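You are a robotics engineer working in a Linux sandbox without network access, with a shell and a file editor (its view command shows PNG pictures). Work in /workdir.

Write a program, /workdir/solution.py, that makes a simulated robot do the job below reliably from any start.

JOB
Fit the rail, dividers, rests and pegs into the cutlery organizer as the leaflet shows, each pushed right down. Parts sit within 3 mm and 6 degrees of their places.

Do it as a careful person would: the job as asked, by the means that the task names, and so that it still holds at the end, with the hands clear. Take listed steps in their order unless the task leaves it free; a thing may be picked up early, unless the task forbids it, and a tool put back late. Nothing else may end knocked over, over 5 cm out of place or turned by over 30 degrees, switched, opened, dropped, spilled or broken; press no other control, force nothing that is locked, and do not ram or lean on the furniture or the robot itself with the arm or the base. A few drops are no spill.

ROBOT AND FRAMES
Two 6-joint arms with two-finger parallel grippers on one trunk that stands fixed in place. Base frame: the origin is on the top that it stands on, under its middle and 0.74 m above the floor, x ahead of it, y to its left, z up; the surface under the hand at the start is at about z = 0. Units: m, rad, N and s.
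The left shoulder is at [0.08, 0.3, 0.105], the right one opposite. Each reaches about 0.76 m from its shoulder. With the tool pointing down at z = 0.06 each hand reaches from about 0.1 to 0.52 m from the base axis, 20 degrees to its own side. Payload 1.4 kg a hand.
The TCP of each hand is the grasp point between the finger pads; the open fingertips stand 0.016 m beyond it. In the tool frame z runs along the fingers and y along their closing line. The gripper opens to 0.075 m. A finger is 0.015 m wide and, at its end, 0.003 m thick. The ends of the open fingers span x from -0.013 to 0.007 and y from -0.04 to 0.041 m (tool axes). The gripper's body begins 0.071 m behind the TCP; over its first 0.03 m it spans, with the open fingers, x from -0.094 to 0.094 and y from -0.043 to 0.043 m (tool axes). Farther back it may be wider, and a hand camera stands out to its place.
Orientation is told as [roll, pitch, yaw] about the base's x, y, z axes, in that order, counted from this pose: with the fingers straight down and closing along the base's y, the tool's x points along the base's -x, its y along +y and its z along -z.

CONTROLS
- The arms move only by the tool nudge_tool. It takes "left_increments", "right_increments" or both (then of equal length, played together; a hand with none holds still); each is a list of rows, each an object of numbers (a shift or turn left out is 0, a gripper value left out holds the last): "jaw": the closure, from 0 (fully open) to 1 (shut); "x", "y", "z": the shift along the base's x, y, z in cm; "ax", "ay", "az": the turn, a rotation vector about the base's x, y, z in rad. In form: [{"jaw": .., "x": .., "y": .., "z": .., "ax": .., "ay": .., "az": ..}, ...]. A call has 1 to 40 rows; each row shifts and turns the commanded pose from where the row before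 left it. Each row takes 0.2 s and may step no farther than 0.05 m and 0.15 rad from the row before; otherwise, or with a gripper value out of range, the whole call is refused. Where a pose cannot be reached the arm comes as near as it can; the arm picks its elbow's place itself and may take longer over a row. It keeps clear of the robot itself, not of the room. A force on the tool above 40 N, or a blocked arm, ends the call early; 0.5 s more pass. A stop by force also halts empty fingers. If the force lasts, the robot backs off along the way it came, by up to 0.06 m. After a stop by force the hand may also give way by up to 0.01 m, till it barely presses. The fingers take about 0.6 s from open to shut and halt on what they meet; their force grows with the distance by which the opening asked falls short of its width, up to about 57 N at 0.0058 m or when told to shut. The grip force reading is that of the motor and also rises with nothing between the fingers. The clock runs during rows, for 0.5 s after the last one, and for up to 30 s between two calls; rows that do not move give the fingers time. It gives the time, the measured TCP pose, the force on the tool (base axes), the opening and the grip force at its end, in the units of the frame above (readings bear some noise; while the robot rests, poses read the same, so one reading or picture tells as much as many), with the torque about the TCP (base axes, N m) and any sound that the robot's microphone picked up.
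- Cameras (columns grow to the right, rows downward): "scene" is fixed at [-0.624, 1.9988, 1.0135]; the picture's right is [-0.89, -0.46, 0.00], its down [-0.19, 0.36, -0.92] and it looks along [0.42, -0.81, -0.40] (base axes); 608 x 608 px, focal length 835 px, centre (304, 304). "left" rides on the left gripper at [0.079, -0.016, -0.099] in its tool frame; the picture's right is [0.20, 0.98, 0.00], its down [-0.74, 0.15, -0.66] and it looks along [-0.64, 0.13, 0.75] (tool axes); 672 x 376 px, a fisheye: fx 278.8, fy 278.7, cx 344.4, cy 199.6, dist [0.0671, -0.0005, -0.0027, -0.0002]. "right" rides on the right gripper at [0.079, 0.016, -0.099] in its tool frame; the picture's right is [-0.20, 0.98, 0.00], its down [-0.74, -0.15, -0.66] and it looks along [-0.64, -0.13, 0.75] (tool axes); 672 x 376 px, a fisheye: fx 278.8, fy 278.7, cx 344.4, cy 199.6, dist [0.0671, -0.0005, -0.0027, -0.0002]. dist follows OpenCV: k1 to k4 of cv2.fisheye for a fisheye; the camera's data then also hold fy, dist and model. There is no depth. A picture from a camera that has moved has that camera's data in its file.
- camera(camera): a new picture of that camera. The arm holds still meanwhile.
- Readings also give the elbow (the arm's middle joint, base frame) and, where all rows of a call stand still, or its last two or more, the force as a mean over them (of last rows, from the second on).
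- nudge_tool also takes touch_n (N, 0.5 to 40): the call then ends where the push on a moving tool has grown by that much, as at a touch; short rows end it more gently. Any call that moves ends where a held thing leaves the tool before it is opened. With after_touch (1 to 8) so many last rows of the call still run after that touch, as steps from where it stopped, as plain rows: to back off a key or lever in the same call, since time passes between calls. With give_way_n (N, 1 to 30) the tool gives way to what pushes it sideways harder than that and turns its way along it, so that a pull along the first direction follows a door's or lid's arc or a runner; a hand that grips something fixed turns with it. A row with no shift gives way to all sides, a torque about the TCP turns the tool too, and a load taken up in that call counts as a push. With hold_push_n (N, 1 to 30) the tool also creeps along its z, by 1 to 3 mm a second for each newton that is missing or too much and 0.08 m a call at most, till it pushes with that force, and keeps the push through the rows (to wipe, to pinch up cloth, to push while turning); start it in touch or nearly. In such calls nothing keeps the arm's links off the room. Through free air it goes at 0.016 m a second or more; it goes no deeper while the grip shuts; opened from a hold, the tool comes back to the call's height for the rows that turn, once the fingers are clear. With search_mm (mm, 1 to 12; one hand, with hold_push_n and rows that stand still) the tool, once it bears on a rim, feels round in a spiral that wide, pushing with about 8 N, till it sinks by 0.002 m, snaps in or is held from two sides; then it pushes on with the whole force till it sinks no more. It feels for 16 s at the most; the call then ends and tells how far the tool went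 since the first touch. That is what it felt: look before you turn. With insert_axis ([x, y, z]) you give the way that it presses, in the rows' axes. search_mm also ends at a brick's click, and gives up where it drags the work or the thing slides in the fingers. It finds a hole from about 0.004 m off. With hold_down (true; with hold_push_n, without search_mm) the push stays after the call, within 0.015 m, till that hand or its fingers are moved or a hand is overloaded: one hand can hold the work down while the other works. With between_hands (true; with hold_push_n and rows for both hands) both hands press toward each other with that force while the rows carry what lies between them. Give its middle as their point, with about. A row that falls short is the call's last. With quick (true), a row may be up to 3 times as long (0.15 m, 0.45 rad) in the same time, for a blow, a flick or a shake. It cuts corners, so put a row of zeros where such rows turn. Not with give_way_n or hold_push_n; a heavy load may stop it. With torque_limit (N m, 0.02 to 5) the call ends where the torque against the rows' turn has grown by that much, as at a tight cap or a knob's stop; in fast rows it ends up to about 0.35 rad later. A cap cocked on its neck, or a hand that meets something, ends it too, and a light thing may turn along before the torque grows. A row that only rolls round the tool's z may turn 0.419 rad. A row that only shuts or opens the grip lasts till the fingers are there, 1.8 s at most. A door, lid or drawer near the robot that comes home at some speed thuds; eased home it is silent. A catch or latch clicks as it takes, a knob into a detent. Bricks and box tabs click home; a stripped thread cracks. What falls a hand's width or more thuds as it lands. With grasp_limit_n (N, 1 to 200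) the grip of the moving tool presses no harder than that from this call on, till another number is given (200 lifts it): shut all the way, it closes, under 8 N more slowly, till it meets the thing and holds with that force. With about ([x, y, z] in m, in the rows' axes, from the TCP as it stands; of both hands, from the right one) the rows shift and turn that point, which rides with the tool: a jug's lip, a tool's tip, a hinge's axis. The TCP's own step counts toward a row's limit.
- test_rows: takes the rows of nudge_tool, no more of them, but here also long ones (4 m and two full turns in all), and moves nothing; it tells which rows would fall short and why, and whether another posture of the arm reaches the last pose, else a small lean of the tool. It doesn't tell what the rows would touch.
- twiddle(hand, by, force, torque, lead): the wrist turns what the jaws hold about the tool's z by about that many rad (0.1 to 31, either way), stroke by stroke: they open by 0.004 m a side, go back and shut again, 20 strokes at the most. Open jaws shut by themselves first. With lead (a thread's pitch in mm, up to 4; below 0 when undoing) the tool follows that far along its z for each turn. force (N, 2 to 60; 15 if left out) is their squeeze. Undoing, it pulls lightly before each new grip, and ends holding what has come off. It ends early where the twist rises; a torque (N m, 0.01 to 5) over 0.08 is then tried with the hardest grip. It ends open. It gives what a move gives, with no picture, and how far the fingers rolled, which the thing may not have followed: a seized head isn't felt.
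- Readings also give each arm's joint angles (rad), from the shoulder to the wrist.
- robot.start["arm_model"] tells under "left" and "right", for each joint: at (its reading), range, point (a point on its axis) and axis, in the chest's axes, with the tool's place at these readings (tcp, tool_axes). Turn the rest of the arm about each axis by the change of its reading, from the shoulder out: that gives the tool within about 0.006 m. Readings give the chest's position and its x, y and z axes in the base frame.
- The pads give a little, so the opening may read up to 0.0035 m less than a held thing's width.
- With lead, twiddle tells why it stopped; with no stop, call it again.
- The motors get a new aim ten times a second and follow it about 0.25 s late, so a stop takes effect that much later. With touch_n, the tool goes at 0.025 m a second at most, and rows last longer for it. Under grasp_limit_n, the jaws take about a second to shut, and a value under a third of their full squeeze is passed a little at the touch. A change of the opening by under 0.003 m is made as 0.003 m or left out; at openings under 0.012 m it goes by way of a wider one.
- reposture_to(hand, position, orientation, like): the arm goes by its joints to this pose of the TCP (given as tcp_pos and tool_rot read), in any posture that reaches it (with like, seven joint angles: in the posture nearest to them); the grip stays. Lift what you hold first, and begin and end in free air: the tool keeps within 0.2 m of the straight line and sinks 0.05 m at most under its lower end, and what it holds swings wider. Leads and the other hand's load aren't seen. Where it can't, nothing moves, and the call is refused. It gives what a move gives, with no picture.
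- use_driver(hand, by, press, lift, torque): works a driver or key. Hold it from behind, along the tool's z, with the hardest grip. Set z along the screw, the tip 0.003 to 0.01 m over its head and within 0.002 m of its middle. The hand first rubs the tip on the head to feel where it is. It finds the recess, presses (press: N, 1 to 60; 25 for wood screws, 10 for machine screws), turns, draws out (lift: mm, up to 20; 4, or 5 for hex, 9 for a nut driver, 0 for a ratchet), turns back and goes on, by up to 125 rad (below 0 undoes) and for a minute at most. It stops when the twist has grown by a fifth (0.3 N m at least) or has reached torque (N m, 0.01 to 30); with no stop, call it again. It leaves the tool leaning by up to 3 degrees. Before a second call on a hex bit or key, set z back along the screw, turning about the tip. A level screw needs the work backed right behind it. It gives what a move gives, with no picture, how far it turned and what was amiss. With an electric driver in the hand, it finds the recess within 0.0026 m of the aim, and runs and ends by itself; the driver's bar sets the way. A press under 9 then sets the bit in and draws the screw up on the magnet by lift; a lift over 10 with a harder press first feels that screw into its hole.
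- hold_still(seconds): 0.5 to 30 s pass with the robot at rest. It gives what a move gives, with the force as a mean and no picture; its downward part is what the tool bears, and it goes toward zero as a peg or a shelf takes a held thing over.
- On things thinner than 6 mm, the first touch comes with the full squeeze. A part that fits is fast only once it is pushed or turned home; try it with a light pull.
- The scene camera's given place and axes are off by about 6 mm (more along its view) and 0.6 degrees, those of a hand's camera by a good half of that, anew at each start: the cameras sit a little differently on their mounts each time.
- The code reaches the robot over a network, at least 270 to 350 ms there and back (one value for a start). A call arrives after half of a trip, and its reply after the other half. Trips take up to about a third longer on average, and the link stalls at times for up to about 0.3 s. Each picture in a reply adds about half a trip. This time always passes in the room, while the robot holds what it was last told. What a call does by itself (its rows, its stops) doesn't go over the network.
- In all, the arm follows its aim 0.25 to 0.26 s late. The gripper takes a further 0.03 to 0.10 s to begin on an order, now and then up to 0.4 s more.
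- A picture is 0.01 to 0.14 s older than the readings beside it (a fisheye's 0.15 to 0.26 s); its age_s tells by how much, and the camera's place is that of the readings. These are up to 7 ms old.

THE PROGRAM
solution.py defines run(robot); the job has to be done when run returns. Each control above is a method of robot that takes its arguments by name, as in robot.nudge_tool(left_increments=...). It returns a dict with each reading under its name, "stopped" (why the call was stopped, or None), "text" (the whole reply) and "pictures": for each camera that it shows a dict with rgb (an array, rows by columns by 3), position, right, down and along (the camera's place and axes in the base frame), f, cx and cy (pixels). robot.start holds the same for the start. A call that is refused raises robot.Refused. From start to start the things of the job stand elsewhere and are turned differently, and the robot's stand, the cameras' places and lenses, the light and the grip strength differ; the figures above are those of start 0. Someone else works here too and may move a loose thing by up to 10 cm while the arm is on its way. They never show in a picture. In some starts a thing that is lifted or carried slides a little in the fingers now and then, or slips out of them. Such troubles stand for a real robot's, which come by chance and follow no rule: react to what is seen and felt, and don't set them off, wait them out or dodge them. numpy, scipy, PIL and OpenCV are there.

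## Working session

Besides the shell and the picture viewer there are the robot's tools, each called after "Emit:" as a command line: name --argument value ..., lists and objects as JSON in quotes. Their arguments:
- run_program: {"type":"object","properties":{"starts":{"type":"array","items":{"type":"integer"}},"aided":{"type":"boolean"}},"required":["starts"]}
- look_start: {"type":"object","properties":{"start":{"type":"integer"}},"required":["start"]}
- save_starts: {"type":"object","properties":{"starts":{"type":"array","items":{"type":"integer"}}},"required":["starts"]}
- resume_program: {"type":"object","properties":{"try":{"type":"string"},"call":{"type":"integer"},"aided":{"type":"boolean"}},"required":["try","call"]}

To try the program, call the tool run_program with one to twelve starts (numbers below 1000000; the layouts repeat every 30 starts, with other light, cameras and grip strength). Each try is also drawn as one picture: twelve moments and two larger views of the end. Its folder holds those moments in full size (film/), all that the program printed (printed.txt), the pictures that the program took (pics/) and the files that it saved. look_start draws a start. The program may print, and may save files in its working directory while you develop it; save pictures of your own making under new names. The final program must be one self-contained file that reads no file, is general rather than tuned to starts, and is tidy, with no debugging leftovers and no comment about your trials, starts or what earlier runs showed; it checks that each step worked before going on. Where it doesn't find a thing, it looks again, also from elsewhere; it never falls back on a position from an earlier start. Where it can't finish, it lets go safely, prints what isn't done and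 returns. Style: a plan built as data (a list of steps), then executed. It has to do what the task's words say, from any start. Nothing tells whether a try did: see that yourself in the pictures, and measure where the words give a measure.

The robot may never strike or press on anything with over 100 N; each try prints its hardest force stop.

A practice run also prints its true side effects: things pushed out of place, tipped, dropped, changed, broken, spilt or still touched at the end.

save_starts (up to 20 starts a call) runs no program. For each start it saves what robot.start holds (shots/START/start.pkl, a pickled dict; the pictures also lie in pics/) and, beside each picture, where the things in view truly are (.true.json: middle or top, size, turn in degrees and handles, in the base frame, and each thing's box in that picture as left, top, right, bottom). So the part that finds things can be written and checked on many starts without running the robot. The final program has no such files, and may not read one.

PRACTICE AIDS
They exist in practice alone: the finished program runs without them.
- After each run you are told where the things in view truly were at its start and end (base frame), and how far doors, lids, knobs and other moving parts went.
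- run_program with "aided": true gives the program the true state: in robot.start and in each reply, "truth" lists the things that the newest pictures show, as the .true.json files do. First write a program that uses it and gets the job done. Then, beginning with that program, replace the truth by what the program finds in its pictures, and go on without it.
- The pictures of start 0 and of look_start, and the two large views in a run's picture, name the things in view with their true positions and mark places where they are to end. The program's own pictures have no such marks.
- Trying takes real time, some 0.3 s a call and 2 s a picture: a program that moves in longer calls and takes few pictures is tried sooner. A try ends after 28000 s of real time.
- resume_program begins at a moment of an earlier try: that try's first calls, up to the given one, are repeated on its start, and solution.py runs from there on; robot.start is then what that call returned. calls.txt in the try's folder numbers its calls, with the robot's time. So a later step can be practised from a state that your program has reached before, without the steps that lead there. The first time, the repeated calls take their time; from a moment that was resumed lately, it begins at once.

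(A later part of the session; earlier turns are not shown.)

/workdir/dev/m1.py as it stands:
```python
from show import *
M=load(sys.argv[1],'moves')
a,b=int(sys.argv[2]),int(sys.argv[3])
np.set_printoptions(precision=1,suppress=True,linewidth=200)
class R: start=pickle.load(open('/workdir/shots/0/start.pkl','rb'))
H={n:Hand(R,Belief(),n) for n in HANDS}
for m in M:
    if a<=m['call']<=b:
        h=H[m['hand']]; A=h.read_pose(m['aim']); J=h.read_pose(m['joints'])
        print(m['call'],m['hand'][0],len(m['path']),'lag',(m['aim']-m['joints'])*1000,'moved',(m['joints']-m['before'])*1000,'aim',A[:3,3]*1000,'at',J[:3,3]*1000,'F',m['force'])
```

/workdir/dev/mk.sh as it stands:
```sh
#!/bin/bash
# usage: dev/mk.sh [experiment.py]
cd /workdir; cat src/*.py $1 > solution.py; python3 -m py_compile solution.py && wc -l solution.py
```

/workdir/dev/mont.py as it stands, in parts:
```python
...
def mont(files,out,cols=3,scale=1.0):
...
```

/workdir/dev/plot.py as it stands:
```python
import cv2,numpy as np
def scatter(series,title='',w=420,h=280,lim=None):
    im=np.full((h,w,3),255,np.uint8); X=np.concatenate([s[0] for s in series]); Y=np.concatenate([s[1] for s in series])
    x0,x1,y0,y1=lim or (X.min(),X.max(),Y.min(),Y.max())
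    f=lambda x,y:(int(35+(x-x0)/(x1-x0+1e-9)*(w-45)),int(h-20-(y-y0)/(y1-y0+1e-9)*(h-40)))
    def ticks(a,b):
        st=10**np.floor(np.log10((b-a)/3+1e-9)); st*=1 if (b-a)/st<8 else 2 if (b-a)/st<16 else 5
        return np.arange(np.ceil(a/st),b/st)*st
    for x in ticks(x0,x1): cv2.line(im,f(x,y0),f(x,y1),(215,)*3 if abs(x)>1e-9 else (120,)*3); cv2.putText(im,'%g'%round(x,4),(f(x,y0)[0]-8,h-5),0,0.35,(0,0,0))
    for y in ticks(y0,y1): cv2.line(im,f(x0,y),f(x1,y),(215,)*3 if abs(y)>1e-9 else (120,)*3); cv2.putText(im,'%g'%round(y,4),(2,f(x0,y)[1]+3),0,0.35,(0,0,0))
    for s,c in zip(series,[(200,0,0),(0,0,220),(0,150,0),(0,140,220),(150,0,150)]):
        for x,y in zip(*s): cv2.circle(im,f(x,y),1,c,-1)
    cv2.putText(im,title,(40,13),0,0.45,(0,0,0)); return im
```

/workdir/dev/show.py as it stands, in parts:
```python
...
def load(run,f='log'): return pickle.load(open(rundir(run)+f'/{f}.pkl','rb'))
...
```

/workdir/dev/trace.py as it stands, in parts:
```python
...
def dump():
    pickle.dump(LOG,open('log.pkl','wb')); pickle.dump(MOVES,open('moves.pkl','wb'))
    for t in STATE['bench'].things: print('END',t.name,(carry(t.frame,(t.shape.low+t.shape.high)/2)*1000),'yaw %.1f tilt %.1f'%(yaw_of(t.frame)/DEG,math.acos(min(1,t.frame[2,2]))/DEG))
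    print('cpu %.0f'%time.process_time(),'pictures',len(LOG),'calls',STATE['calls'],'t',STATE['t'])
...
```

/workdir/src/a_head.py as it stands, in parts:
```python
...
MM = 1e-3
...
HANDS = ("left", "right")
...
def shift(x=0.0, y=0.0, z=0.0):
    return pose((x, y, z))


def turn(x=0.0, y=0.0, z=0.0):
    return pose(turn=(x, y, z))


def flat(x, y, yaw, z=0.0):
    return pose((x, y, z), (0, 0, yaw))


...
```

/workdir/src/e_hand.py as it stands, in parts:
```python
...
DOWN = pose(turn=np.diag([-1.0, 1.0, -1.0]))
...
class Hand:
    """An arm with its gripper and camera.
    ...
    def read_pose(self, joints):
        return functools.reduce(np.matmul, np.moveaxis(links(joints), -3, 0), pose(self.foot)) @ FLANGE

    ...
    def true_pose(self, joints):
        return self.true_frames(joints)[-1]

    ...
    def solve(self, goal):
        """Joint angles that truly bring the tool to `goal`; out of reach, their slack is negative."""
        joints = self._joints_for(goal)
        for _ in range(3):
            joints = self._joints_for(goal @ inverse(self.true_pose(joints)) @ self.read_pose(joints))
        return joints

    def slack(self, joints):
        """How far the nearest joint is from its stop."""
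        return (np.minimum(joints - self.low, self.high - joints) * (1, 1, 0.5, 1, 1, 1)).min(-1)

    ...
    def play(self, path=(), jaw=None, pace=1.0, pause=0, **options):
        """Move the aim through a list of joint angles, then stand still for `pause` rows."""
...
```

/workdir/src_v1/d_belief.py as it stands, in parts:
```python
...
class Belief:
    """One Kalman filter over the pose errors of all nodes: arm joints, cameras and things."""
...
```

```bash
cd /workdir; grep -l "search_mm" -r dev src_v1 runs/*/calls.txt 2>/dev/null | head; ls runs/013_start9 | head -20; sed -n 900,915p runs/013_start9/calls.txt | cut -c1-260; cd dev; python3 m1.py 013_9 901 945
```

```text
dev/x2.py
calls.txt
film
film.png
log.pkl
moves.pkl
pics
printed.txt
solution.py
900 1495.2 s camera
901 1499.7 s nudge_tool
902 1500.2 s camera
903 1503.5 s nudge_tool
904 1505.0 s nudge_tool
905 1506.5 s nudge_tool
906 1508.0 s nudge_tool
907 1509.4 s nudge_tool
908 1509.8 s camera
909 1511.6 s nudge_tool
910 1517.7 s nudge_tool
911 1518.9 s nudge_tool
912 1520.3 s nudge_tool
913 1520.7 s camera
914 1522.7 s nudge_tool
915 1524.1 s nudge_tool
901 l 15 lag [  9.3   5.3  -1.9   5.6  -5.8 -13.5] moved [ 941. -930.  766.  290. -162. -745.] aim [223.5 271.3 149.8] at [223.6 270.4 150.1] F [ 1.  -0.8  1.6]
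903 l 9 lag [-3.4 10.1 -8.7 -0.  -8.   0.8] moved [  23.  -19.  295. -258.   -5.  -28.] aim [223.  272.2  79.3] at [221.3 274.3  78.4] F [ 1.8 -0.4  1. ]
904 l 1 lag [ -0.5   9.8 -11.5  -0.3  -9.3   3.1] moved [-14.   3.  -3.  -4.   0.  10.] aim [224.7 269.6  80.6] at [222.2 271.6  78.8] F [-1.1  0.8 -1.3]
905 l 1 lag [-3.2  4.5 -6.9  2.5 -3.5  5.1] moved [ 5.  5. -7. -3. -7.  0.] aim [225.3 269.7  81.3] at [224.6 271.   80.1] F [-1.6 -0.6 -1.2]
906 l 1 lag [-2.4  5.  -3.   1.9  1.5  4.8] moved [-3. -5.  0.  3.  0.  2.] aim [223.8 270.3  80.8] at [223.9 270.5  80.8] F [ 1.1 -0.1 -0.6]
907 l 1 lag [-4.8  5.4 -2.7  1.4  5.8  6.6] moved [ 3.  0.  3.  0.  0. -2.] aim [223.2 271.2  79.8] at [223.2 271.1  80. ] F [1.8 0.2 0.2]
909 l 1 lag [-0.   5.6 -3.3  3.1  3.9  4.6] moved [-5.  0.  0. -3.  5.  2.] aim [223.7 271.6  79.9] at [223.8 271.1  80. ] F [-0.9  0.6  0.4]
910 l 24 lag [  1.    2.9   6.9 -13.3  -0.7  -4. ] moved [ 3.  5. 14. -9.  3.  7.] aim [223.6 272.1  73.5] at [222.1 272.1  75.6] F [-2.1  0.4  4.4]
911 l 1 lag [  1.    4.3   8.4 -15.1  -0.7  -4. ] moved [ 0. -1.  2. -2.  0.  0.] aim [223.6 272.1  72.6] at [222.1 272.1  75.3] F [0.1 2.  9.3]
912 l 2 lag [ 2.   1.5  0.3 -0.2 -0.7 -6. ] moved [ -1.   0. -24.  20.   0.   2.] aim [223.6 272.1  81.1] at [223.4 271.7  81.4] F [-1.  -0.4 -1. ]
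914 l 1 lag [ 6.4  0.7  8.1 -4.7 -5.5 -9.3] moved [-6. -2.  1. -2.  0. -4.] aim [223.1 271.2  79.3] at [223.7 270.8  81.4] F [1.2 0.8 0.4]
915 l 1 lag [  6.2   3.    3.6  -8.5  -9.6 -12. ] moved [ 4. -3. 11.  0.  0.  0.] aim [222.5 271.3  77.7] at [221.  271.8  78.9] F [ 1.6 -0.2  1. ]
916 l 1 lag [-3.  -0.   3.8 -6.7 -3.  -2.4] moved [  9.   5.  -4.  -5. -10. -12.] aim [224.2 270.5  78.5] at [223.7 271.5  79.4] F [-1.1  0.  -1.3]
917 l 28 lag [ -3.8   8.5   3.7 -11.1   0.6  -8.2] moved [ -7.  -9.  25. -21.   2.  14.] aim [223.4 270.1  72.3] at [221.7 270.6  74.4] F [-0.5 -0.5 13.4]
918 l 2 lag [-3.8  5.8 -6.8  2.2  0.6 -1.2] moved [  0.   0. -21.  21.   0.  -7.] aim [223.4 270.1  80.6] at [222.4 270.7  79.7] F [-0.5 -0.7 -2. ]
920 l 1 lag [-0.6  2.2 -5.5  2.6 -1.   1. ] moved [-2.  9. -4.  0.  7. -2.] aim [224.1 271.1  80.4] at [223.4 271.5  79.3] F [-1.4 -0.3 -1.1]
921 l 32 lag [-0.9  5.3  1.3 -8.   1.6 -8.2] moved [  3.  -4.  19. -16.  -4.  11.] aim [223.7 271.3  74.1] at [222.  271.2  75.2] F [-1.5 -0.4 13.1]
922 l 7 lag [-0.6  4.7 -9.7  6.7  1.5 -1.4] moved [   0.    4. -195.  188.    0.   -7.] aim [223.9 271.4 125.5] at [223.3 271.2 123.8] F [-1.5 -0.1 -2.2]
924 l 6 lag [ 5.5  5.1 -7.2  4.6  1.8 -5.8] moved [  -7.   -2.  174. -171.    2.    2.] aim [224.4 271.6  81.2] at [223.3 270.4  80.2] F [-0.3  0.   1.1]
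925 l 1 lag [ 3.6  4.6 -5.   3.3  1.8 -7.2] moved [ 7.  0.  0.  0.  0. -2.] aim [224.4 272.5  80.8] at [223.6 271.5  80.2] F [ 0.1 -0.4  1.4]
927 l 36 lag [ -4.9   9.   -0.4 -10.2   2.3   6. ] moved [  9.  -3.  21. -14.   0. -14.] aim [224.4 272.7  74.1] at [222.4 273.5  75.2] F [-1.7  0.8  9.1]
928 l 1 lag [-11.9   5.8  -8.1   2.7   2.3  10. ] moved [  7.   1. -19.  16.   0.  -4.] aim [224.4 272.7  81.1] at [223.8 274.6  79.9] F [-0.3 -0.2  0.7]
930 l 1 lag [-13.1   7.   -7.1   2.    0.9  15.7] moved [-12.  -1.   0.  -2.   0.   9.] aim [223.8 270.   80.9] at [223.6 272.4  80.1] F [1.4 1.4 0.8]
931 l 1 lag [-9.2  9.9 -8.3  1.5 -0.2 11.5] moved [-5. -2.  2.  0.  0.  9.] aim [223.5 269.5  80.6] at [222.7 271.5  79.8] F [1.3 1.1 0.7]
934 l 39 lag [  1.6   8.    1.9 -11.7  -0.9   0.1] moved [-11.   7.  14. -15.   0.   9.] aim [223.9 269.4  73.8] at [221.8 269.5  75.3] F [-1.7  0.4  4.8]
935 l 1 lag [  1.6   8.6   5.5 -15.9  -0.9   0.1] moved [ 0.  0.  2. -2.  0.  0.] aim [223.9 269.4  72.3] at [221.7 269.5  74.8] F [-1.3  1.  13.4]
936 l 2 lag [-7.4  0.7 -3.3  2.9 -0.9  2. ] moved [  9.   5. -23.  16.   0.  -2.] aim [223.9 269.4  80.7] at [224.1 270.8  80. ] F [ 1.5 -0.4  1.1]
938 l 1 lag [-9.3 -4.5 -0.7  2.9 -2.1  1.4] moved [ 9. -2.  3.  0.  0. -9.] aim [223.2 270.7  80.3] at [224.  272.5  79.4] F [ 1.  -0.8  1.2]
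939 l 1 lag [-11.    3.2  -4.4   3.   -1.1   5.9] moved [  0. -12.   6.   0.  -2.  -5.] aim [222.6 270.3  80.3] at [222.9 272.4  79.6] F [0.7 0.  1.7]
941 l 39 lag [ -5.6   6.8   3.1 -12.8   4.8   4.7] moved [ -7.   5.  14. -11.  -5.   5.] aim [223.1 270.1  73.7] at [221.2 270.5  75.4] F [ 2.1 -0.5  2.9]
942 l 1 lag [ -3.6  10.3   5.1 -15.4   6.8   2.7] moved [-2. -3.  3. -3. -2.  2.] aim [223.1 270.1  72.4] at [221.1 269.8  75.1] F [1.  0.4 8.3]
943 l 7 lag [-5.3  5.9 -1.2 -2.5  4.8  4.4] moved [   2.    7. -206.  197.    2.   -2.] aim [223.2 270.1 125.5] at [222.5 270.3 126. ] F [-1.1 -1.3 -1.8]
945 l 6 lag [-0.7  6.1  0.4 -8.2  4.3  1.3] moved [  -4.   -2.  183. -176.    7.    2.] aim [223.7 271.3  79.2] at [222.  270.9  80.1] F [1.2 0.8 1.1]
```

```bash
cd /workdir; cat dev/x2.py; ls runs; for r in runs/00[1-4]*; do echo $r; grep -c search $r/solution.py; done; grep -i -h "search\|felt\|sank" runs/*/printed.txt | head
```

```text
def run(robot):
    e=X(robot); h=e.h['right']; y=e.board.frame[1,3]
    e.go(h,tool(0.28,y,0.15,0,0.15),pause=2); e.measure(e.pic(h),h,e.board)
    peg=e.pegs[1]
    pick(e,h,peg,tool(0,0,0.055,0,0.25),0.04,e.board)
    seat=lambda: e.board.frame@shift(-0.105,0,0.016)
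    def report(tag):
        z=rel(peg,seat()); p=e.pic(h); e.measure(p,h,e.board,show=False); peg.blur(0.3*DEG,0.2*MM); e.measure(p,h,peg,show=False)
        print(tag,'by readings',z,'seen',rel(peg,seat()),'F',h.force,'t',h.reply['time'],h.reply['stopped'])
    hover(e,h,peg,e.board,lambda:shift(z=0.03)@seat(),0)
    for mode,off in (('plain',(0,0)),('plain',(1.5,0)),('wig',(1.5,0)),('wig',(0,2)),('wig',(-2,-2)),('search',(1.5,0)),('search',(-2,2))):
        print('=====',mode,off)
        hover(e,h,peg,e.board,lambda:shift(off[0]*MM,off[1]*MM,0.014)@seat())
        a=h.true_pose(h.aim); z0=rel(peg,seat())[2]*MM
        if mode=='plain':
            for z in (0.008,0.004,-0.002,-0.010):
                h.play([h.solve(shift(z=z-z0)@a)],pause=1); report('  z%+.0f'%(z*1000))
        if mode=='wig':
            path=[h.solve(shift(z=0.008-z0)@a)]
            for k in range(24):
                r=(1+3*k/24)*MM; path.append(h.solve(shift(r*math.cos(k*1.05),r*math.sin(k*1.05),0.006-z0)@a))
            h.play(path+[h.solve(shift(z=0.005-z0)@a)],pause=1); report('  wiggled')
        if mode=='search':
            h.play([h.solve(shift(z=0.011-z0)@a)]); t=time.time()
            h.play(pause=3,hold_push_n=8,search_mm=5,insert_axis=[0,0,-1]); print(time.time()-t,[l for l in h.reply['text'].split('\n') if not l.startswith(('left_','right_','chest'))]); report('  searched'); h.aim=h.joints
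        h.play(line(h,shift(z=0.02)@h.tool.frame))
    e.save()
003_start2
004_start0
005_start26
005_start9
006_start26
007_start26
008_start26
009_start12
010_start1
010_start12
011_start9
012_start9
013_start12
013_start26
013_start9
runs/003_start2
runs/004_start0
0
===== search (1.5, 0)
  searched by readings [-1.06  0.47 -1.23  0.95 -2.26 -0.03] seen [ 0.81  0.26 -0.08  0.91 -2.77 -0.03] F [ 0.3 -2.1 10. ] t 113.3 None
===== search (-2, 2)
12.76442551612854 ['time: 139.6', "right joints allow a turn about the tool's z of: [1.396, -3.142]", 'the right tool went since the first touch: [0.0056, -0.0029, -0.0091]', 'stopped in row 3 (right hand): it sank and bears again, or is held from two sides; the commanded pose is now the measured one']
  searched by readings [ 1.61 -1.44 -0.36  0.52  1.76 -0.26] seen [ 1.45 -1.1  -0.24  0.49  1.75 -0.1 ] F [-0.8  0.9  1.9] t 139.6 stopped in row 3 (right hand): it sank and bears again, or is held from two sides; the commanded pose is now the measured onegrep: runs/003_start2/solution.py: No such file or directory
```

```bash
cd /workdir; f=$(grep -l "searched" runs/*/printed.txt); echo $f; awk '/=====/{p=1} p' $f | cut -c1-330 | head -70; ls runs/003_start2 runs/004_start0
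```

```text
runs/007_start26/printed.txt
===== plain (0, 0)
   hover [-0.87  0.45  0.47  0.11  0.33  0.14]
   hover [-0.43 -0.51 -0.62 -0.22  0.12  0.07]
   hover [ 0.04 -0.24 -0.04 -0.12 -0.02  0.06]
  z+8 by readings [-0.07 -0.1   8.88 -0.11 -0.01  0.12] seen [ 0.08 -0.29  9.12 -0.12 -0.03  0.09] F [ 0.7 -0.3  1.5] t 24.1 None
  z+4 by readings [ 0.3  -0.09  4.81 -0.08 -0.07  0.09] seen [ 0.01 -0.31  4.69 -0.09 -0.16  0.1 ] F [ 1.1 -1.3  0.6] t 26.0 None
  z-2 by readings [-0.42 -0.98 -0.73 -0.13 -0.12  0.04] seen [-0.12 -0.52 -0.49 -0.05 -0.22  0.07] F [-0.4 -0.4  4.9] t 27.8 None
  z-10 by readings [-0.69 -2.29 -4.29 -0.2  -0.25  0.05] seen [-0.72 -2.39 -4.28 -0.39 -0.23  0.05] F [-1.8 -0.5 26. ] t 29.6 None
===== plain (1.5, 0)
   hover [-1.25 -0.42 -0.83 -0.31  0.02  0.05]
   hover [-0.54 -0.41 -0.43 -0.33 -0.03 -0.06]
   hover [ 0.59  0.54  0.79  0.04 -0.04 -0.33]
  z+8 by readings [ 1.15  0.15  8.66 -0.08  0.09 -0.22] seen [ 1.52  0.04  8.65 -0.    0.06 -0.27] F [-0.2  0.5  1.6] t 39.0 None
  z+4 by readings [ 0.95  0.    4.24 -0.12  0.18 -0.16] seen [ 1.09 -0.32  4.12 -0.1   0.12 -0.23] F [ 0.5 -0.1  1.2] t 40.9 None
  z-2 by readings [ 1.09 -0.35 -1.35 -0.1   0.12 -0.23] seen [ 1.42 -0.09 -0.63  0.09  0.62 -0.26] F [0.3 0.  2.7] t 42.8 None
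  z-10 by readings [-0.47 -1.92 -4.46 -0.21  0.71  0.12] seen [-0.42 -1.94 -4.39 -0.21  0.77  0.11] F [-1.4 -1.7 25.9] t 44.6 None
===== wig (1.5, 0)
   hover [-2.14 -0.6  -0.35 -0.07  0.84  0.25]
   hover [-0.75 -0.22 -0.25 -0.2   0.05 -0.01]
   hover [-0.34  0.2  -0.13 -0.16 -0.01 -0.04]
  wiggled by readings [ 0.41  0.04  5.41  0.   -0.02 -0.02] seen [ 0.77 -0.04  5.44  0.11 -0.04 -0.  ] F [-0.4  0.1 -1.4] t 59.0 None
===== wig (0, 2)
   hover [-1.43 -0.29  0.63  0.06 -0.09  0.27]
   hover [-1.54 -0.71 -0.46 -0.18  0.18  0.15]
   hover [ 0.33  0.54 -0.14 -0.1   0.11  0.03]
  wiggled by readings [-0.29  3.6   8.45  0.21  0.09  0.53] seen [0.56 3.31 8.77 0.26 0.02 0.37] F [-1.2 -2.8 13.8] t 73.4 None
===== wig (-2, -2)
   hover [-2.39  0.06  0.02 -0.11  0.33  0.21]
   hover [-1.21 -0.04  0.   -0.    0.24  0.01]
   hover [-0.78  0.15 -0.28  0.01  0.24 -0.04]
  wiggled by readings [-0.42 -0.21  4.78  0.24 -0.18  0.34] seen [-0.02 -0.84  4.71  0.39  0.05  0.13] F [ 0.  -1.6 -1.3] t 87.6 None
===== search (1.5, 0)
   hover [-0.89 -0.59  1.32 -0.06  0.05  0.22]
   hover [-0.43 -0.14 -0.51 -0.16  0.2   0.08]
13.913845300674438 ['time: 113.3', "right joints allow a turn about the tool's z of: [1.222, -3.316]", 'the right tool went since the first touch: [-0.0027, -0.0008, 0.0002]']
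  searched by readings [-1.06  0.47 -1.23  0.95 -2.26 -0.03] seen [ 0.81  0.26 -0.08  0.91 -2.77 -0.03] F [ 0.3 -2.1 10. ] t 113.3 None
===== search (-2, 2)
   hover [-11.89  -5.17  -4.1   -0.93   2.16  -0.23]
   hover [-5.46 -1.07 -0.69 -0.2   1.2  -0.07]
   hover [-0.86 -1.26  0.2  -0.36  0.22 -0.04]
12.76442551612854 ['time: 139.6', "right joints allow a turn about the tool's z of: [1.396, -3.142]", 'the right tool went since the first touch: [0.0056, -0.0029, -0.0091]', 'stopped in row 3 (right hand): it sank and bears again, or is held from two sides; the commanded pose is now the measured one']
  searched by readings [ 1.61 -1.44 -0.36  0.52  1.76 -0.26] seen [ 1.45 -1.1  -0.24  0.49  1.75 -0.1 ] F [-0.8  0.9  1.9] t 139.6 stopped in row 3 (right hand): it sank and bears again, or is held from two sides; the commanded pose is now the measured one
runs/003_start2:
pics

runs/004_start0:
calls.txt
film
film.png
log.pkl
pics
printed.txt
solution.py
```

```bash
cd /workdir; for s in 9 26; do grep -v "   fit \|footprint" runs/013_start$s/printed.txt | grep -B2 "thread\|=====" | grep "thread\|=====\|watch" | head -$((s==9?62:75)) | cut -d']' -f2- | cut -c1-110 | grep -v "^ watch" ; done
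```

```text
 fit =========== cross rail
 thread gate 44 shake 1.0 read [ 6.4  1.7 36.3  6.3 -2.2 42.8] F[-0.2 -0.4  0.8] JAM
 thread gate 44 shake 1.4 read [ 0.7 -0.  30.7  0.7  0.8 31.3] F[ 1.7  0.  -0.1] ok
 fit =========== long divider 1
 thread gate 44 shake 1.0 read [ 2.1  0.1 31.7  2.1  0.5 31.3] F[-0.8  0.3  0.1] ok
 thread gate 22 shake 1.0 read [-0.1  0.1 10.8 -0.1 -0.6 10.3] F[ 0.5  0.3 -0.2] ok
 fit =========== long divider 2
 thread gate 44 shake 1.0 read [ 0.1 -0.1 34.7  0.1  0.1 30. ] F[ 0.3 -0.1  0.4] ok
 thread gate 22 shake 1.0 read [ 0.3  0.2 15.2  0.3  0.5 16. ] F[ 0.1  0.8 -0.2] JAM
 thread gate 22 shake 1.4 read [ 0.3  0.6 10.5  0.3  0.4  9.1] F[ 1.1  0.8 -0.2] ok
 fit =========== long divider 3
 thread gate 44 shake 1.0 read [ 0.3  0.1 32.5  0.3  0.1 31.4] F[0.7 0.1 1.2] ok
 thread gate 22 shake 1.0 read [-0.6  1.  10.9 -0.6  0.8 10.1] F[ 1.1 -0.5  0.6] ok
 fit =========== short divider 1
 thread gate 44 shake 1.0 read [-0.4  0.1 42.3 -0.4 -0.  42.2] F[0.3 0.9 0.2] JAM
 thread gate 44 shake 1.4 read [ 0.9 -0.4 33.1  0.9 -0.2 33.4] F[-0.4  0.6  1.9] ok
 thread gate 22 shake 1.4 read [ 0.2 -0.   8.8  0.2  0.1  9. ] F[ 0.3 -0.4  0.3] ok
 fit =========== short divider 2
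 thread gate 44 shake 1.0 read [ 0.3  1.1 31.6  0.3  1.  31.5] F[ 2.3 -1.2  1.1] ok
 thread gate 22 shake 1.0 read [ 0.7  0.6 13.6  0.7  0.7 13.4] F[ 0.5 -0.4 -0.1] ok
 thread gate 44 shake 1.0 read [ 0.7 -0.7 38.8  0.7 -0.2 38.8] F[-2.3  1.4 -1.5] JAM
 thread gate 44 shake 1.4 read [-1.6  1.  32.3 -1.6  0.9 32.2] F[0.2 0.3 0. ] ok
 thread gate 22 shake 1.4 read [ 0.6  0.6 10.8  0.6  0.4 10.6] F[-0.5 -0.1  0.1] ok
 fit =========== rest 1
 thread gate 10 shake 1.0 read [-0.2  0.4  0.  -0.2  0.4 -0.1] F[-1.3  0.5  4.5] ok
 fit =========== rest 2
 thread gate 10 shake 1.0 read [ 1.6  0.1  8.6  1.6 -0.1  8.6] F[-1.3  0.3 -0.7] JAM
 thread gate 10 shake 1.4 read [ 0.3 -2.   7.9  0.3 -1.9  8.1] F[1.6 0.5 7.1] JAM
 thread gate 10 shake 1.8 read [ 1.  -0.3  7.5  1.  -0.1  7.4] F[ 1.2 -0.2 10.9] JAM
 thread gate 10 shake 2.2 read [-1.3 -0.5 -1.2 -1.3 -0.4 -1.4] F[ 0.3 -0.3 10. ] ok
 fit =========== rest 3
 thread gate 10 shake 1.0 read [-0.1 -1.8 -0.6 -0.1 -1.9 -0.6] F[-1.7 -4.2  9.1] ok
 thread gate 10 shake 1.0 read [-1.5 -0.1 -1.  -1.5 -0.  -1.4] F[-1.1 -0.6  7.2] ok
 fit =========== peg 1
 thread gate 10 shake 1.0 read [ 0.1 -1.1  9.6  0.1 -1.1  9.6] F[1.5 1.  8.6] JAM
 thread gate 10 shake 1.4 read [-0.3  1.3 -0.7 -0.3  1.3 -0.7] F[ 1.  -0.3  7.3] ok
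 fit =========== peg 2
 thread gate 10 shake 1.0 read [ 1.1 -0.3 -1.2  1.1 -0.3 -1.2] F[ 1.7 -0.8 12.7] ok
 fit =========== cross rail
 thread gate 44 shake 1.0 read [-1.2  1.2 39.  -1.5 -0.6 24.1] F[ 0.1 -2.3  2.1] JAM
 thread gate 44 shake 1.4 read [-0.9  0.1 39.8 -1.3 -0.4 23.2] F[ 0.8 -1.6  2.2] JAM
 thread gate 44 shake 1.8 read [-0.2  0.3 33.5 -0.2  0.3 31.8] F[-0.1  0.4  0.8] ok
 fit =========== long divider 1
 thread gate 44 shake 1.0 read [ 0.4  0.3 29.8  0.4  0.6 29.9] F[-0.3 -0.2  0.9] ok
 thread gate 22 shake 1.0 read [ 0.5  0.5  9.1  0.5 -0.1 10.3] F[ 0.1 -0.1  1.2] ok
 fit =========== long divider 2
 thread gate 44 shake 1.0 read [-1.  -0.1 32.1 -1.   0.  31.3] F[ 0.8 -0.2  1. ] ok
 thread gate 22 shake 1.0 read [-1.1  0.8 10.7 -1.2  0.6  7. ] F[ 0.7 -0.7  1.2] ok
 fit =========== long divider 3
 thread gate 44 shake 1.0 read [ 0.4  0.9 32.8  0.4  0.7 32.4] F[-0.4 -0.2  0.5] ok
 thread gate 22 shake 1.0 read [ 0.1  0.7 10.9  0.1  0.7 10.1] F[-0.3  0.7  0.7] ok
 fit =========== short divider 1
 thread gate 44 shake 1.0 read [-0.5  0.9 40.7 -0.5  0.7 40.4] F[ 0.5 -0.5  1.9] JAM
 thread gate 44 shake 1.4 read [ 1.5  0.4 32.9  1.5  0.5 33. ] F[ 0.9 -0.3  1.7] ok
 thread gate 22 shake 1.4 read [ 1.5  0.3  9.6  1.5 -0.1 10. ] F[-0.1  0.3  1.5] ok
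 fit =========== short divider 2
 thread gate 44 shake 1.0 read [ 1.7 -1.5 42.4  1.7 -1.2 42.8] F[-0.9 -0.1  2.6] JAM
 thread gate 44 shake 1.4 read [ 0.6  0.2 31.7  0.6  0.  31.7] F[-0.6  1.2  0.3] ok
 thread gate 22 shake 1.4 read [ 1.1  0.  10.4  1.1  0.1 10.6] F[ 2.4 -1.   1.2] ok
 fit =========== rest 1
 thread gate 10 shake 1.0 read [-0.3  1.5  7.6 -0.3  1.2  7.6] F[ 0.1 -0.3  2.4] JAM
 thread gate 10 shake 1.4 read [-0.  -0.4  7.4 -0.  -0.5  7.5] F[-0.3  0.6  7.1] JAM
 thread gate 10 shake 1.8 read [-0.7  2.2  7.9 -0.7  2.5  7.9] F[-0.2 -0.1  3.9] JAM
 thread gate 10 shake 2.2 read [0.  0.9 7.7 0.  0.5 7.7] F[ 2.3 -0.1  7.9] JAM
 thread gate 10 shake 2.5 read [0.4 0.1 7.8 0.4 0.  7.8] F[ 2.3 -0.1  7.4] JAM
 thread gate 10 shake 2.5 read [-1.5  0.4 -1.4 -1.5  0.5 -1.7] F[0.7 0.3 5.8] ok
 fit =========== rest 2
 thread gate 10 shake 1.0 read [-1.1 -1.  -0.  -1.1 -1.  -0.1] F[0.  0.  4.8] ok
 fit =========== rest 3
 thread gate 10 shake 1.0 read [ 0.7  1.2 -1.3  0.7  1.  -1.1] F[-4.1 -0.7 12.4] ok
 thread gate 10 shake 1.0 read [-0.  -1.2  8.8 -0.  -1.3  8.9] F[0.2 0.9 2.8] JAM
 thread gate 10 shake 1.4 read [-0.2  1.   0.2 -0.2  1.1  0.2] F[-0.6  0.7  2.5] ok
 fit =========== peg 1
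 thread gate 10 shake 1.0 read [ 0.6 -0.7  0.8  0.6 -0.7  0.8] F[-0.4 -0.8  0.9] ok
 fit =========== peg 2
 thread gate 10 shake 1.0 read [ 0.7  0.1 -0.1  0.7  0.1 -0.1] F[-0.9 -0.5  4.7] ok
 fit =========== peg 3
 thread gate 10 shake 1.0 read [0.9 0.8 8.2 0.9 0.8 8.2] F[-0.1  0.1 -0.3] JAM
 thread gate 10 shake 1.4 read [-0.2  0.9  3.3 -0.2  0.9  3.3] F[0.2 0.8 1.1] JAM
 thread gate 10 shake 1.8 read [ 0.7 -0.1  1.4  0.7 -0.1  1.4] F[0.  1.  0.8] ok
 fit =========== peg 4
 thread gate 10 shake 1.0 read [-0.5  0.3 -0.3 -0.5  0.3 -0.3] F[0.7 0.4 4. ] ok
 fit =========== peg 5
 thread gate 10 shake 1.0 read [0.1 0.2 0.6 0.1 0.2 0.6] F[ 0.  -0.2  2.5] ok
 fit =========== peg 6
 thread gate 10 shake 1.0 read [-0.5 -0.1  8.8 -0.5 -0.1  8.8] F[-0.5 -0.5  0.1] JAM
```

```bash
cd /workdir/dev; CROP="(250,110,480,330)" COLS=3 python3 show.py 013_9 2.4 143 143r 147
```

```text
245
```

View /workdir/pics/a.png

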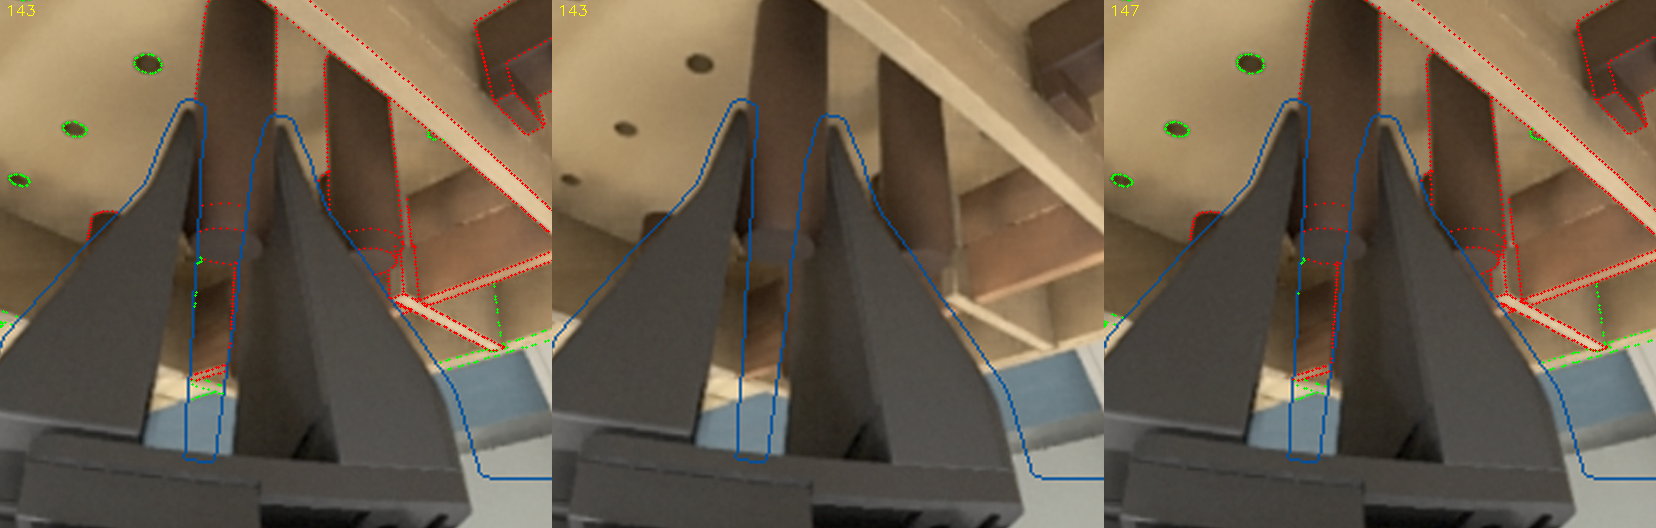

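```bash
cd /workdir/dev; cat > x5.py <<'E'

import pickle,time
np.set_printoptions(precision=1,suppress=True,linewidth=200)
def run(robot):
    b=Belief(); H={n:Hand(robot,b,n) for n in HANDS}; rng=np.random.default_rng(0); OUT=[]
    for name,x,y,z,yaw,tilt in (('left',0.40,0.17,0.14,0,0.35),('left',0.22,0.27,0.15,0.3,0.3),('right',0.30,-0.05,0.16,0.6,0.2)):
        h=H[name]; q0=h.solve(flat(x,y,yaw,z)@turn(y=-tilt)@DOWN); h.play([q0],pace=0.6,pause=2)
        print('POSE',name,q0,h.slack(q0))
        ramp=np.r_[np.arange(0,25,2),np.arange(24,-25,-2),np.arange(-24,13,2)]*1e-3; R=[]
        sg=np.array([1,1,1,-1,1,1])
        for u in ramp:
            h.play([q0+u*sg]); R.append(np.r_[u,(h.joints-q0)*sg,h.force])
        OUT.append(np.array(R))
        for A,per,n in ((0,2,2),(10,2,10),(18,2,10),(10,4,12),(16,4,12),(16,4,24)):
            L=[];C=[]
            for k in range(10):
                q=q0+rng.uniform(-8,8,6)*1e-3
                wave=[math.cos(2*math.pi*i/per)*A*1e-3*(1-i/n) for i in range(n)]
                h.play([q+w*sg for w in wave]+[q]); L.append((q-h.joints)*1000); C.append((h.read_pose(h.joints)-h.read_pose(q))[:3,3]*1000)
            print('dither',A,per,n,'lag mean',np.mean(L,0),'sd',np.std(L,0),'cart sd',np.std(C,0),flush=True)
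        if name=='left' and x<0.3: h.play([h.solve(flat(0.3,0.35,0,0.2)@DOWN)])
    pickle.dump(OUT,open('ramp.pkl','wb'))
E
cd ..; dev/mk.sh dev/x5.py
```

```text
1689 solution.py
```

Emit:
run_program --starts '[12]' --aided true

```text
start 12: the program crashed; ended at 530 s after 237 calls; force stops 0; side effects: none; picture: runs/014_start12/film.png
truly, at the start (base frame, m): cutlery organizer middle [0.316, 0.219, 0.03], turned -85.0 degrees; cross rail middle [0.36, 0.58, 0.028], turned 0.0 degrees; long divider middle [0.305, 0.54, 0.028], turned 0.0 degrees; long divider middle [0.305, 0.5, 0.028], turned 0.0 degrees; long divider middle [0.305, 0.46, 0.028], turned 0.0 degrees; short divider middle [0.393, -0.085, 0.028], turned 0.0 degrees; short divider middle [0.393, -0.155, 0.028], turned 0.0 degrees; dish peg middle [0.26, -0.065, 0.043], turned -90.0 degrees; dish peg middle [0.26, -0.12, 0.043], turned -90.0 degrees; dish peg middle [0.26, -0.175, 0.043], turned -90.0 degrees; dish peg middle [0.315, -0.065, 0.043], turned -90.0 degrees; dish peg middle [0.315, -0.12, 0.043], turned -90.0 degrees; dish peg middle [0.315, -0.175, 0.043], turned -90.0 degrees; cutlery rest middle [0.196, -0.004, 0.009], turned -20.0 degrees; cutlery rest middle [0.163, -0.103, 0.02], turned 83.0 degrees; cutlery rest middle [0.277, -0.266, 0.02], turned 160.0 degrees
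truly, at the end (base frame, m): cutlery organizer middle [0.316, 0.219, 0.03], turned -85.0 degrees; cross rail middle [0.36, 0.58, 0.028], turned 0.0 degrees; long divider middle [0.305, 0.54, 0.028], turned 0.0 degrees; long divider middle [0.305, 0.5, 0.028], turned 0.0 degrees; long divider middle [0.305, 0.46, 0.028], turned 0.0 degrees; short divider middle [0.393, -0.085, 0.028], turned 0.0 degrees; short divider middle [0.393, -0.155, 0.028], turned 0.0 degrees; dish peg middle [0.26, -0.065, 0.043], turned -90.0 degrees; dish peg middle [0.26, -0.12, 0.043], turned -90.0 degrees; dish peg middle [0.26, -0.175, 0.043], turned -90.0 degrees; dish peg middle [0.315, -0.065, 0.043], turned -90.0 degrees; dish peg middle [0.315, -0.12, 0.043], turned -90.0 degrees; dish peg middle [0.315, -0.175, 0.043], turned -90.0 degrees; cutlery rest middle [0.196, -0.004, 0.009], turned -20.0 degrees; cutlery rest middle [0.163, -0.103, 0.02], turned 83.0 degrees; cutlery rest middle [0.277, -0.266, 0.02], turned 160.0 degrees
POSE left [-0.4  0.2 -0.  -0.5  0.1  0.4] 0.4605900012542292
dither 0 2 2 lag mean [-0.1 -0.4  0.4 -0.8 -1.3 -0.5] sd [1.1 2.9 3.3 3.9 2.  2.4] cart sd [0.7 0.4 1. ]
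dither 10 2 10 lag mean [ 0.4 -0.2  1.5 -1.6  2.3  0.5] sd [0.9 1.9 2.1 2.3 1.9 1.1] cart sd [0.3 0.3 0.2]
dither 18 2 10 lag mean [-0.8  1.7 -2.  -0.3  2.7  0.9] sd [1.  1.4 2.7 2.2 0.9 1.4] cart sd [0.3 0.3 0.6]
dither 10 4 12 lag mean [-0.9  2.5 -3.9  2.3  2.2  1.5] sd [1.  1.8 1.5 1.4 1.4 1.3] cart sd [0.4 0.4 0.6]
dither 16 4 12 lag mean [-1.6  5.  -6.6  3.3  0.8  2.3] sd [1.2 1.7 2.5 2.4 1.3 1. ] cart sd [0.4 0.3 0.6]
dither 16 4 24 lag mean [-1.4  4.6 -6.9  3.5  2.4  2.5] sd [1.4 1.4 2.3 1.7 2.1 1.5] cart sd [0.5 0.3 0.5]
POSE left [-0.2 -0.5  0.5 -0.3  0.1  0.5] 0.23899117225332173
dither 0 2 2 lag mean [-5.8  7.7 -4.8  1.1  3.3  5.7] sd [3.3 2.5 1.9 2.6 2.9 3.4] cart sd [0.8 0.6 0.6]
dither 10 2 10 lag mean [-7.1  3.  -4.7  2.1  3.4  7.7] sd [2.7 2.6 1.6 1.3 2.3 3. ] cart sd [0.5 0.3 0.2]
dither 18 2 10 lag mean [-7.   0.8 -2.9  3.6  2.9  8.1] sd [4.  1.4 1.  1.3 2.2 2.3] cart sd [0.2 0.5 0.3]
dither 10 4 12 lag mean [-6.3  1.2 -3.   4.2  1.4  7.4] sd [1.6 1.8 1.2 1.4 1.9 2.5] cart sd [0.3 0.3 0.3]
dither 16 4 12 lag mean [-7.4  3.3 -2.5  2.7  2.3  9.8] sd [2.9 2.4 1.1 1.1 1.6 1.9] cart sd [0.3 0.3 0.3]
dither 16 4 24 lag mean [-8.3  3.6 -3.3  3.1  2.4  9.3] sd [2.2 1.6 1.3 0.8 1.4 1.7] cart sd [0.4 0.3 0.4]
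Traceback (most recent call last):
  File "solution.py", line 1688, in run
    if name=='left' and x<0.3: h.play([h.solve(flat(0.3,0.35,0,0.2)@DOWN)])
                               ~~~~~~^^^^^^^^^^^^^^^^^^^^^^^^^^^^^^^^^^^^^^
  File "solution.py", line 757, in play
    raise Trouble(f"the {self.name} arm was stopped: {reply['stopped'] or 'out of reach'}")
<run_path>.Trouble: the left arm was stopped: out of reach
```

```bash
cd /workdir/dev; cat > x5.py <<'E'

import pickle,time
np.set_printoptions(precision=1,suppress=True,linewidth=200)
def run(robot):
    b=Belief(); H={n:Hand(robot,b,n) for n in HANDS}; rng=np.random.default_rng(0); OUT=[]
    for name,x,y,z,yaw,tilt in (('left',0.42,0.17,0.14,0,0.35),('left',0.22,0.27,0.15,0.3,0.3),('right',0.30,-0.05,0.16,0.6,0.3)):
        h=H[name]; G=flat(x,y,yaw,z)@turn(y=-tilt)@DOWN; q0=h.solve(G); h.play([q0],pace=0.6,pause=2)
        print('POSE',name,q0,h.slack(q0))
        ramp=np.r_[np.arange(0,21,2),np.arange(20,-21,-2),np.arange(-20,5,2)]*1e-3; R=[]
        sg=np.array([1,1,1,-1,1,1])
        for u in ramp:
            h.play([q0+u*sg]); R.append(np.r_[u,(h.joints-q0)*sg,h.force])
        OUT.append(np.array(R)); pickle.dump(OUT,open('ramp.pkl','wb'))
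        for A,per,n,sg in ((0,2,6,0),(8,2,8,(1,1,-1,1,-1,1)),(14,2,8,(1,1,-1,1,-1,1)),(8,3,9,(1,1,-1,1,-1,1)),(14,2,8,(1,-1,1,1,1,1))):
            C=[];D=[]; sg=np.array(sg)
            def go(a,b,lag):
                qs=h.solve(np.array([a+(b-a)*min(1,(i+1)/(n-3)) for i in range(n)]))
                wave=[math.cos(2*math.pi*i/per)*A*1e-3*min(1,(n-i)/5) for i in range(n)]
                h.play([q+lag+w*sg for q,w in zip(qs,wave)]+[qs[-1]+lag]); return (h.true_pose(h.joints)-b)[:3,3]*1000
            for k in range(8):
                top=shift(*rng.uniform(-2,2,2)*MM,6*MM)@G; low=shift(z=-6*MM)@top
                C.append(go(h.true_pose(h.joints),top,h.aim-h.joints)); D.append(go(top,low,h.aim-h.joints))
            print('dither',A,per,n,sg,'top mean',np.mean(C,0),'sd',np.std(C,0),'low mean',np.mean(D,0),'sd',np.std(D,0),'lag',(h.aim-h.joints)*1000,flush=True)
E
cd ..; dev/mk.sh dev/x5.py
```

```text
1690 solution.py
```

Emit:
run_program --starts '[12]' --aided true

```text
start 12: the program ran to its end; ended at 772 s after 378 calls; force stops 0; side effects: none; picture: runs/015_start12/film.png
truly, at the start (base frame, m): cutlery organizer middle [0.316, 0.219, 0.03], turned -85.0 degrees; cross rail middle [0.36, 0.58, 0.028], turned 0.0 degrees; long divider middle [0.305, 0.54, 0.028], turned 0.0 degrees; long divider middle [0.305, 0.5, 0.028], turned 0.0 degrees; long divider middle [0.305, 0.46, 0.028], turned 0.0 degrees; short divider middle [0.393, -0.085, 0.028], turned 0.0 degrees; short divider middle [0.393, -0.155, 0.028], turned 0.0 degrees; dish peg middle [0.26, -0.065, 0.043], turned -90.0 degrees; dish peg middle [0.26, -0.12, 0.043], turned -90.0 degrees; dish peg middle [0.26, -0.175, 0.043], turned -90.0 degrees;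 dish peg middle [0.315, -0.065, 0.043], turned -90.0 degrees; dish peg middle [0.315, -0.12, 0.043], turned -90.0 degrees; dish peg middle [0.315, -0.175, 0.043], turned -90.0 degrees; cutlery rest middle [0.196, -0.004, 0.009], turned -20.0 degrees; cutlery rest middle [0.163, -0.103, 0.02], turned 83.0 degrees; cutlery rest middle [0.277, -0.266, 0.02], turned 160.0 degrees
truly, at the end (base frame, m): cutlery organizer middle [0.316, 0.219, 0.03], turned -85.0 degrees; cross rail middle [0.36, 0.58, 0.028], turned 0.0 degrees; long divider middle [0.305, 0.54, 0.028], turned 0.0 degrees; long divider middle [0.305, 0.5, 0.028], turned 0.0 degrees; long divider middle [0.305, 0.46, 0.028], turned 0.0 degrees; short divider middle [0.393, -0.085, 0.028], turned 0.0 degrees; short divider middle [0.393, -0.155, 0.028], turned 0.0 degrees; dish peg middle [0.26, -0.065, 0.043], turned -90.0 degrees; dish peg middle [0.26, -0.12, 0.043], turned -90.0 degrees; dish peg middle [0.26, -0.175, 0.043], turned -90.0 degrees; dish peg middle [0.315, -0.065, 0.043], turned -90.0 degrees; dish peg middle [0.315, -0.12, 0.043], turned -90.0 degrees; dish peg middle [0.315, -0.175, 0.043], turned -90.0 degrees; cutlery rest middle [0.196, -0.004, 0.009], turned -20.0 degrees; cutlery rest middle [0.163, -0.103, 0.02], turned 83.0 degrees; cutlery rest middle [0.277, -0.266, 0.02], turned 160.0 degrees
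POSE left [-0.4  0.3 -0.1 -0.5  0.1  0.3] 0.44463972397626794
dither 0 2 6 0 top mean [ 1.2 -0.1  0.1] sd [0.6 0.9 1.1] low mean [-1.4  0.3 -0.3] sd [0.3 0.4 0.9] lag [ 0.9  2.6 -3.2 -2.5 -4.9 -2.6]
dither 8 2 8 [ 1  1 -1  1 -1  1] top mean [ 0.3 -0.3 -0.5] sd [0.8 0.6 0.7] low mean [-0.   0.1  0.6] sd [0.6 0.5 0.5] lag [ 0.8 -3.4  6.9 -2.3  3.6  1. ]
dither 14 2 8 [ 1  1 -1  1 -1  1] top mean [0.  0.2 0.2] sd [0.3 0.7 0.7] low mean [-0.1 -0.2  0.1] sd [0.4 0.4 0.6] lag [  2.7  -5.   17.3 -12.8   0.4  -1.4]
dither 8 3 9 [ 1  1 -1  1 -1  1] top mean [ 0.6 -0.1  0.2] sd [0.6 0.7 0.8] low mean [-0.3 -0.1 -0.2] sd [0.8 0.9 1.1] lag [  3.6 -18.   32.3 -17.5   1.8  -4.5]
dither 14 2 8 [ 1 -1  1  1  1  1] top mean [ 0.1 -0.3  0. ] sd [0.9 0.7 0.6] low mean [0.  0.3 0. ] sd [0.8 0.3 0.7] lag [  4.4 -18.9  33.7 -16.2  -0.5   1. ]
POSE left [-0.2 -0.5  0.5 -0.3  0.1  0.5] 0.23899117225332173
dither 0 2 6 0 top mean [ 1.3 -0.3 -0.7] sd [0.6 0.4 0.3] low mean [-1.3  0.3  0.8] sd [0.8 0.4 0.4] lag [  6.7 -16.4  20.5 -10.6  -1.2 -10. ]
dither 8 2 8 [ 1  1 -1  1 -1  1] top mean [ 0.8 -0.4 -0.1] sd [0.4 0.5 0.6] low mean [-0.7  0.1 -0. ] sd [0.3 0.4 0.4] lag [ 16.1 -20.1  19.7  -7.1   0.8 -13.3]
dither 14 2 8 [ 1  1 -1  1 -1  1] top mean [-0.  -0.3  0.2] sd [0.3 0.5 0.5] low mean [ 0.1  0.4 -0.2] sd [0.5 0.4 0.2] lag [ 15.8 -18.1  16.9  -3.8   0.1 -10.2]
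dither 8 3 9 [ 1  1 -1  1 -1  1] top mean [ 0.7 -0.  -0.1] sd [0.4 0.4 0.6] low mean [-0.7  0.2  0.3] sd [0.5 0.4 0.5] lag [  2.  -19.3  24.8 -12.    5.9  -5. ]
dither 14 2 8 [ 1 -1  1  1  1  1] top mean [ 0.1 -0.1  0.2] sd [0.4 0.3 0.7] low mean [ 0.1  0.1 -0.1] sd [0.4 0.3 0.5] lag [  4.3 -22.3  28.8 -11.1   3.8  -0.3]
POSE right [ 0.8  0.2 -0.1 -0.4 -0.1 -0.2] 0.3467631782601768
dither 0 2 6 0 top mean [0.7 1.2 0.3] sd [0.4 0.4 0.9] low mean [-1.  -1.3 -0.5] sd [0.5 0.4 0.4] lag [-0.9  3.2 -7.5  1.8 -0.3  3.5]
dither 8 2 8 [ 1  1 -1  1 -1  1] top mean [0.4 0.6 0.3] sd [0.7 0.4 0.7] low mean [-0.1 -0.4 -0. ] sd [0.5 0.4 0.4] lag [-2.4 -4.3 10.9 -4.7  2.8  1.2]
dither 14 2 8 [ 1  1 -1  1 -1  1] top mean [ 0.2 -0.1 -0.2] sd [0.7 0.9 0.5] low mean [-0.3  0.1  0.1] sd [0.2 0.6 0.4] lag [-4.4 -2.   4.1 -2.1  3.8  4. ]
dither 8 3 9 [ 1  1 -1  1 -1  1] top mean [ 0.3  0.5 -0.1] sd [0.4 0.6 0.6] low mean [-0.4 -0.4 -0.1] sd [0.3 0.6 0.4] lag [-6.3 -1.2 -4.1  4.4 -0.1  1.9]
dither 14 2 8 [ 1 -1  1  1  1  1] top mean [ 0.2  0.2 -0. ] sd [0.6 0.6 0.4] low mean [ 0.1 -0.1  0.1] sd [0.5 0.4 0.3] lag [-5.5 -3.5  2.1  8.1  4.1 -1.3]
```

```bash
cd /workdir/dev; cat > m2.py <<'E'
from show import *
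from plot import scatter
O=load(sys.argv[1],'ramp')
ims=[]
for j in range(6):
    ims.append(scatter([(R[:,0]*1000,(R[:,0]-R[:,1+j])*1000) for R in O],'j%d lag vs aim'%(j+1),w=380,h=230))
mont(ims,'/workdir/pics/a.png',3)
E
python3 m2.py 015_12
```

```text
(no output)
```

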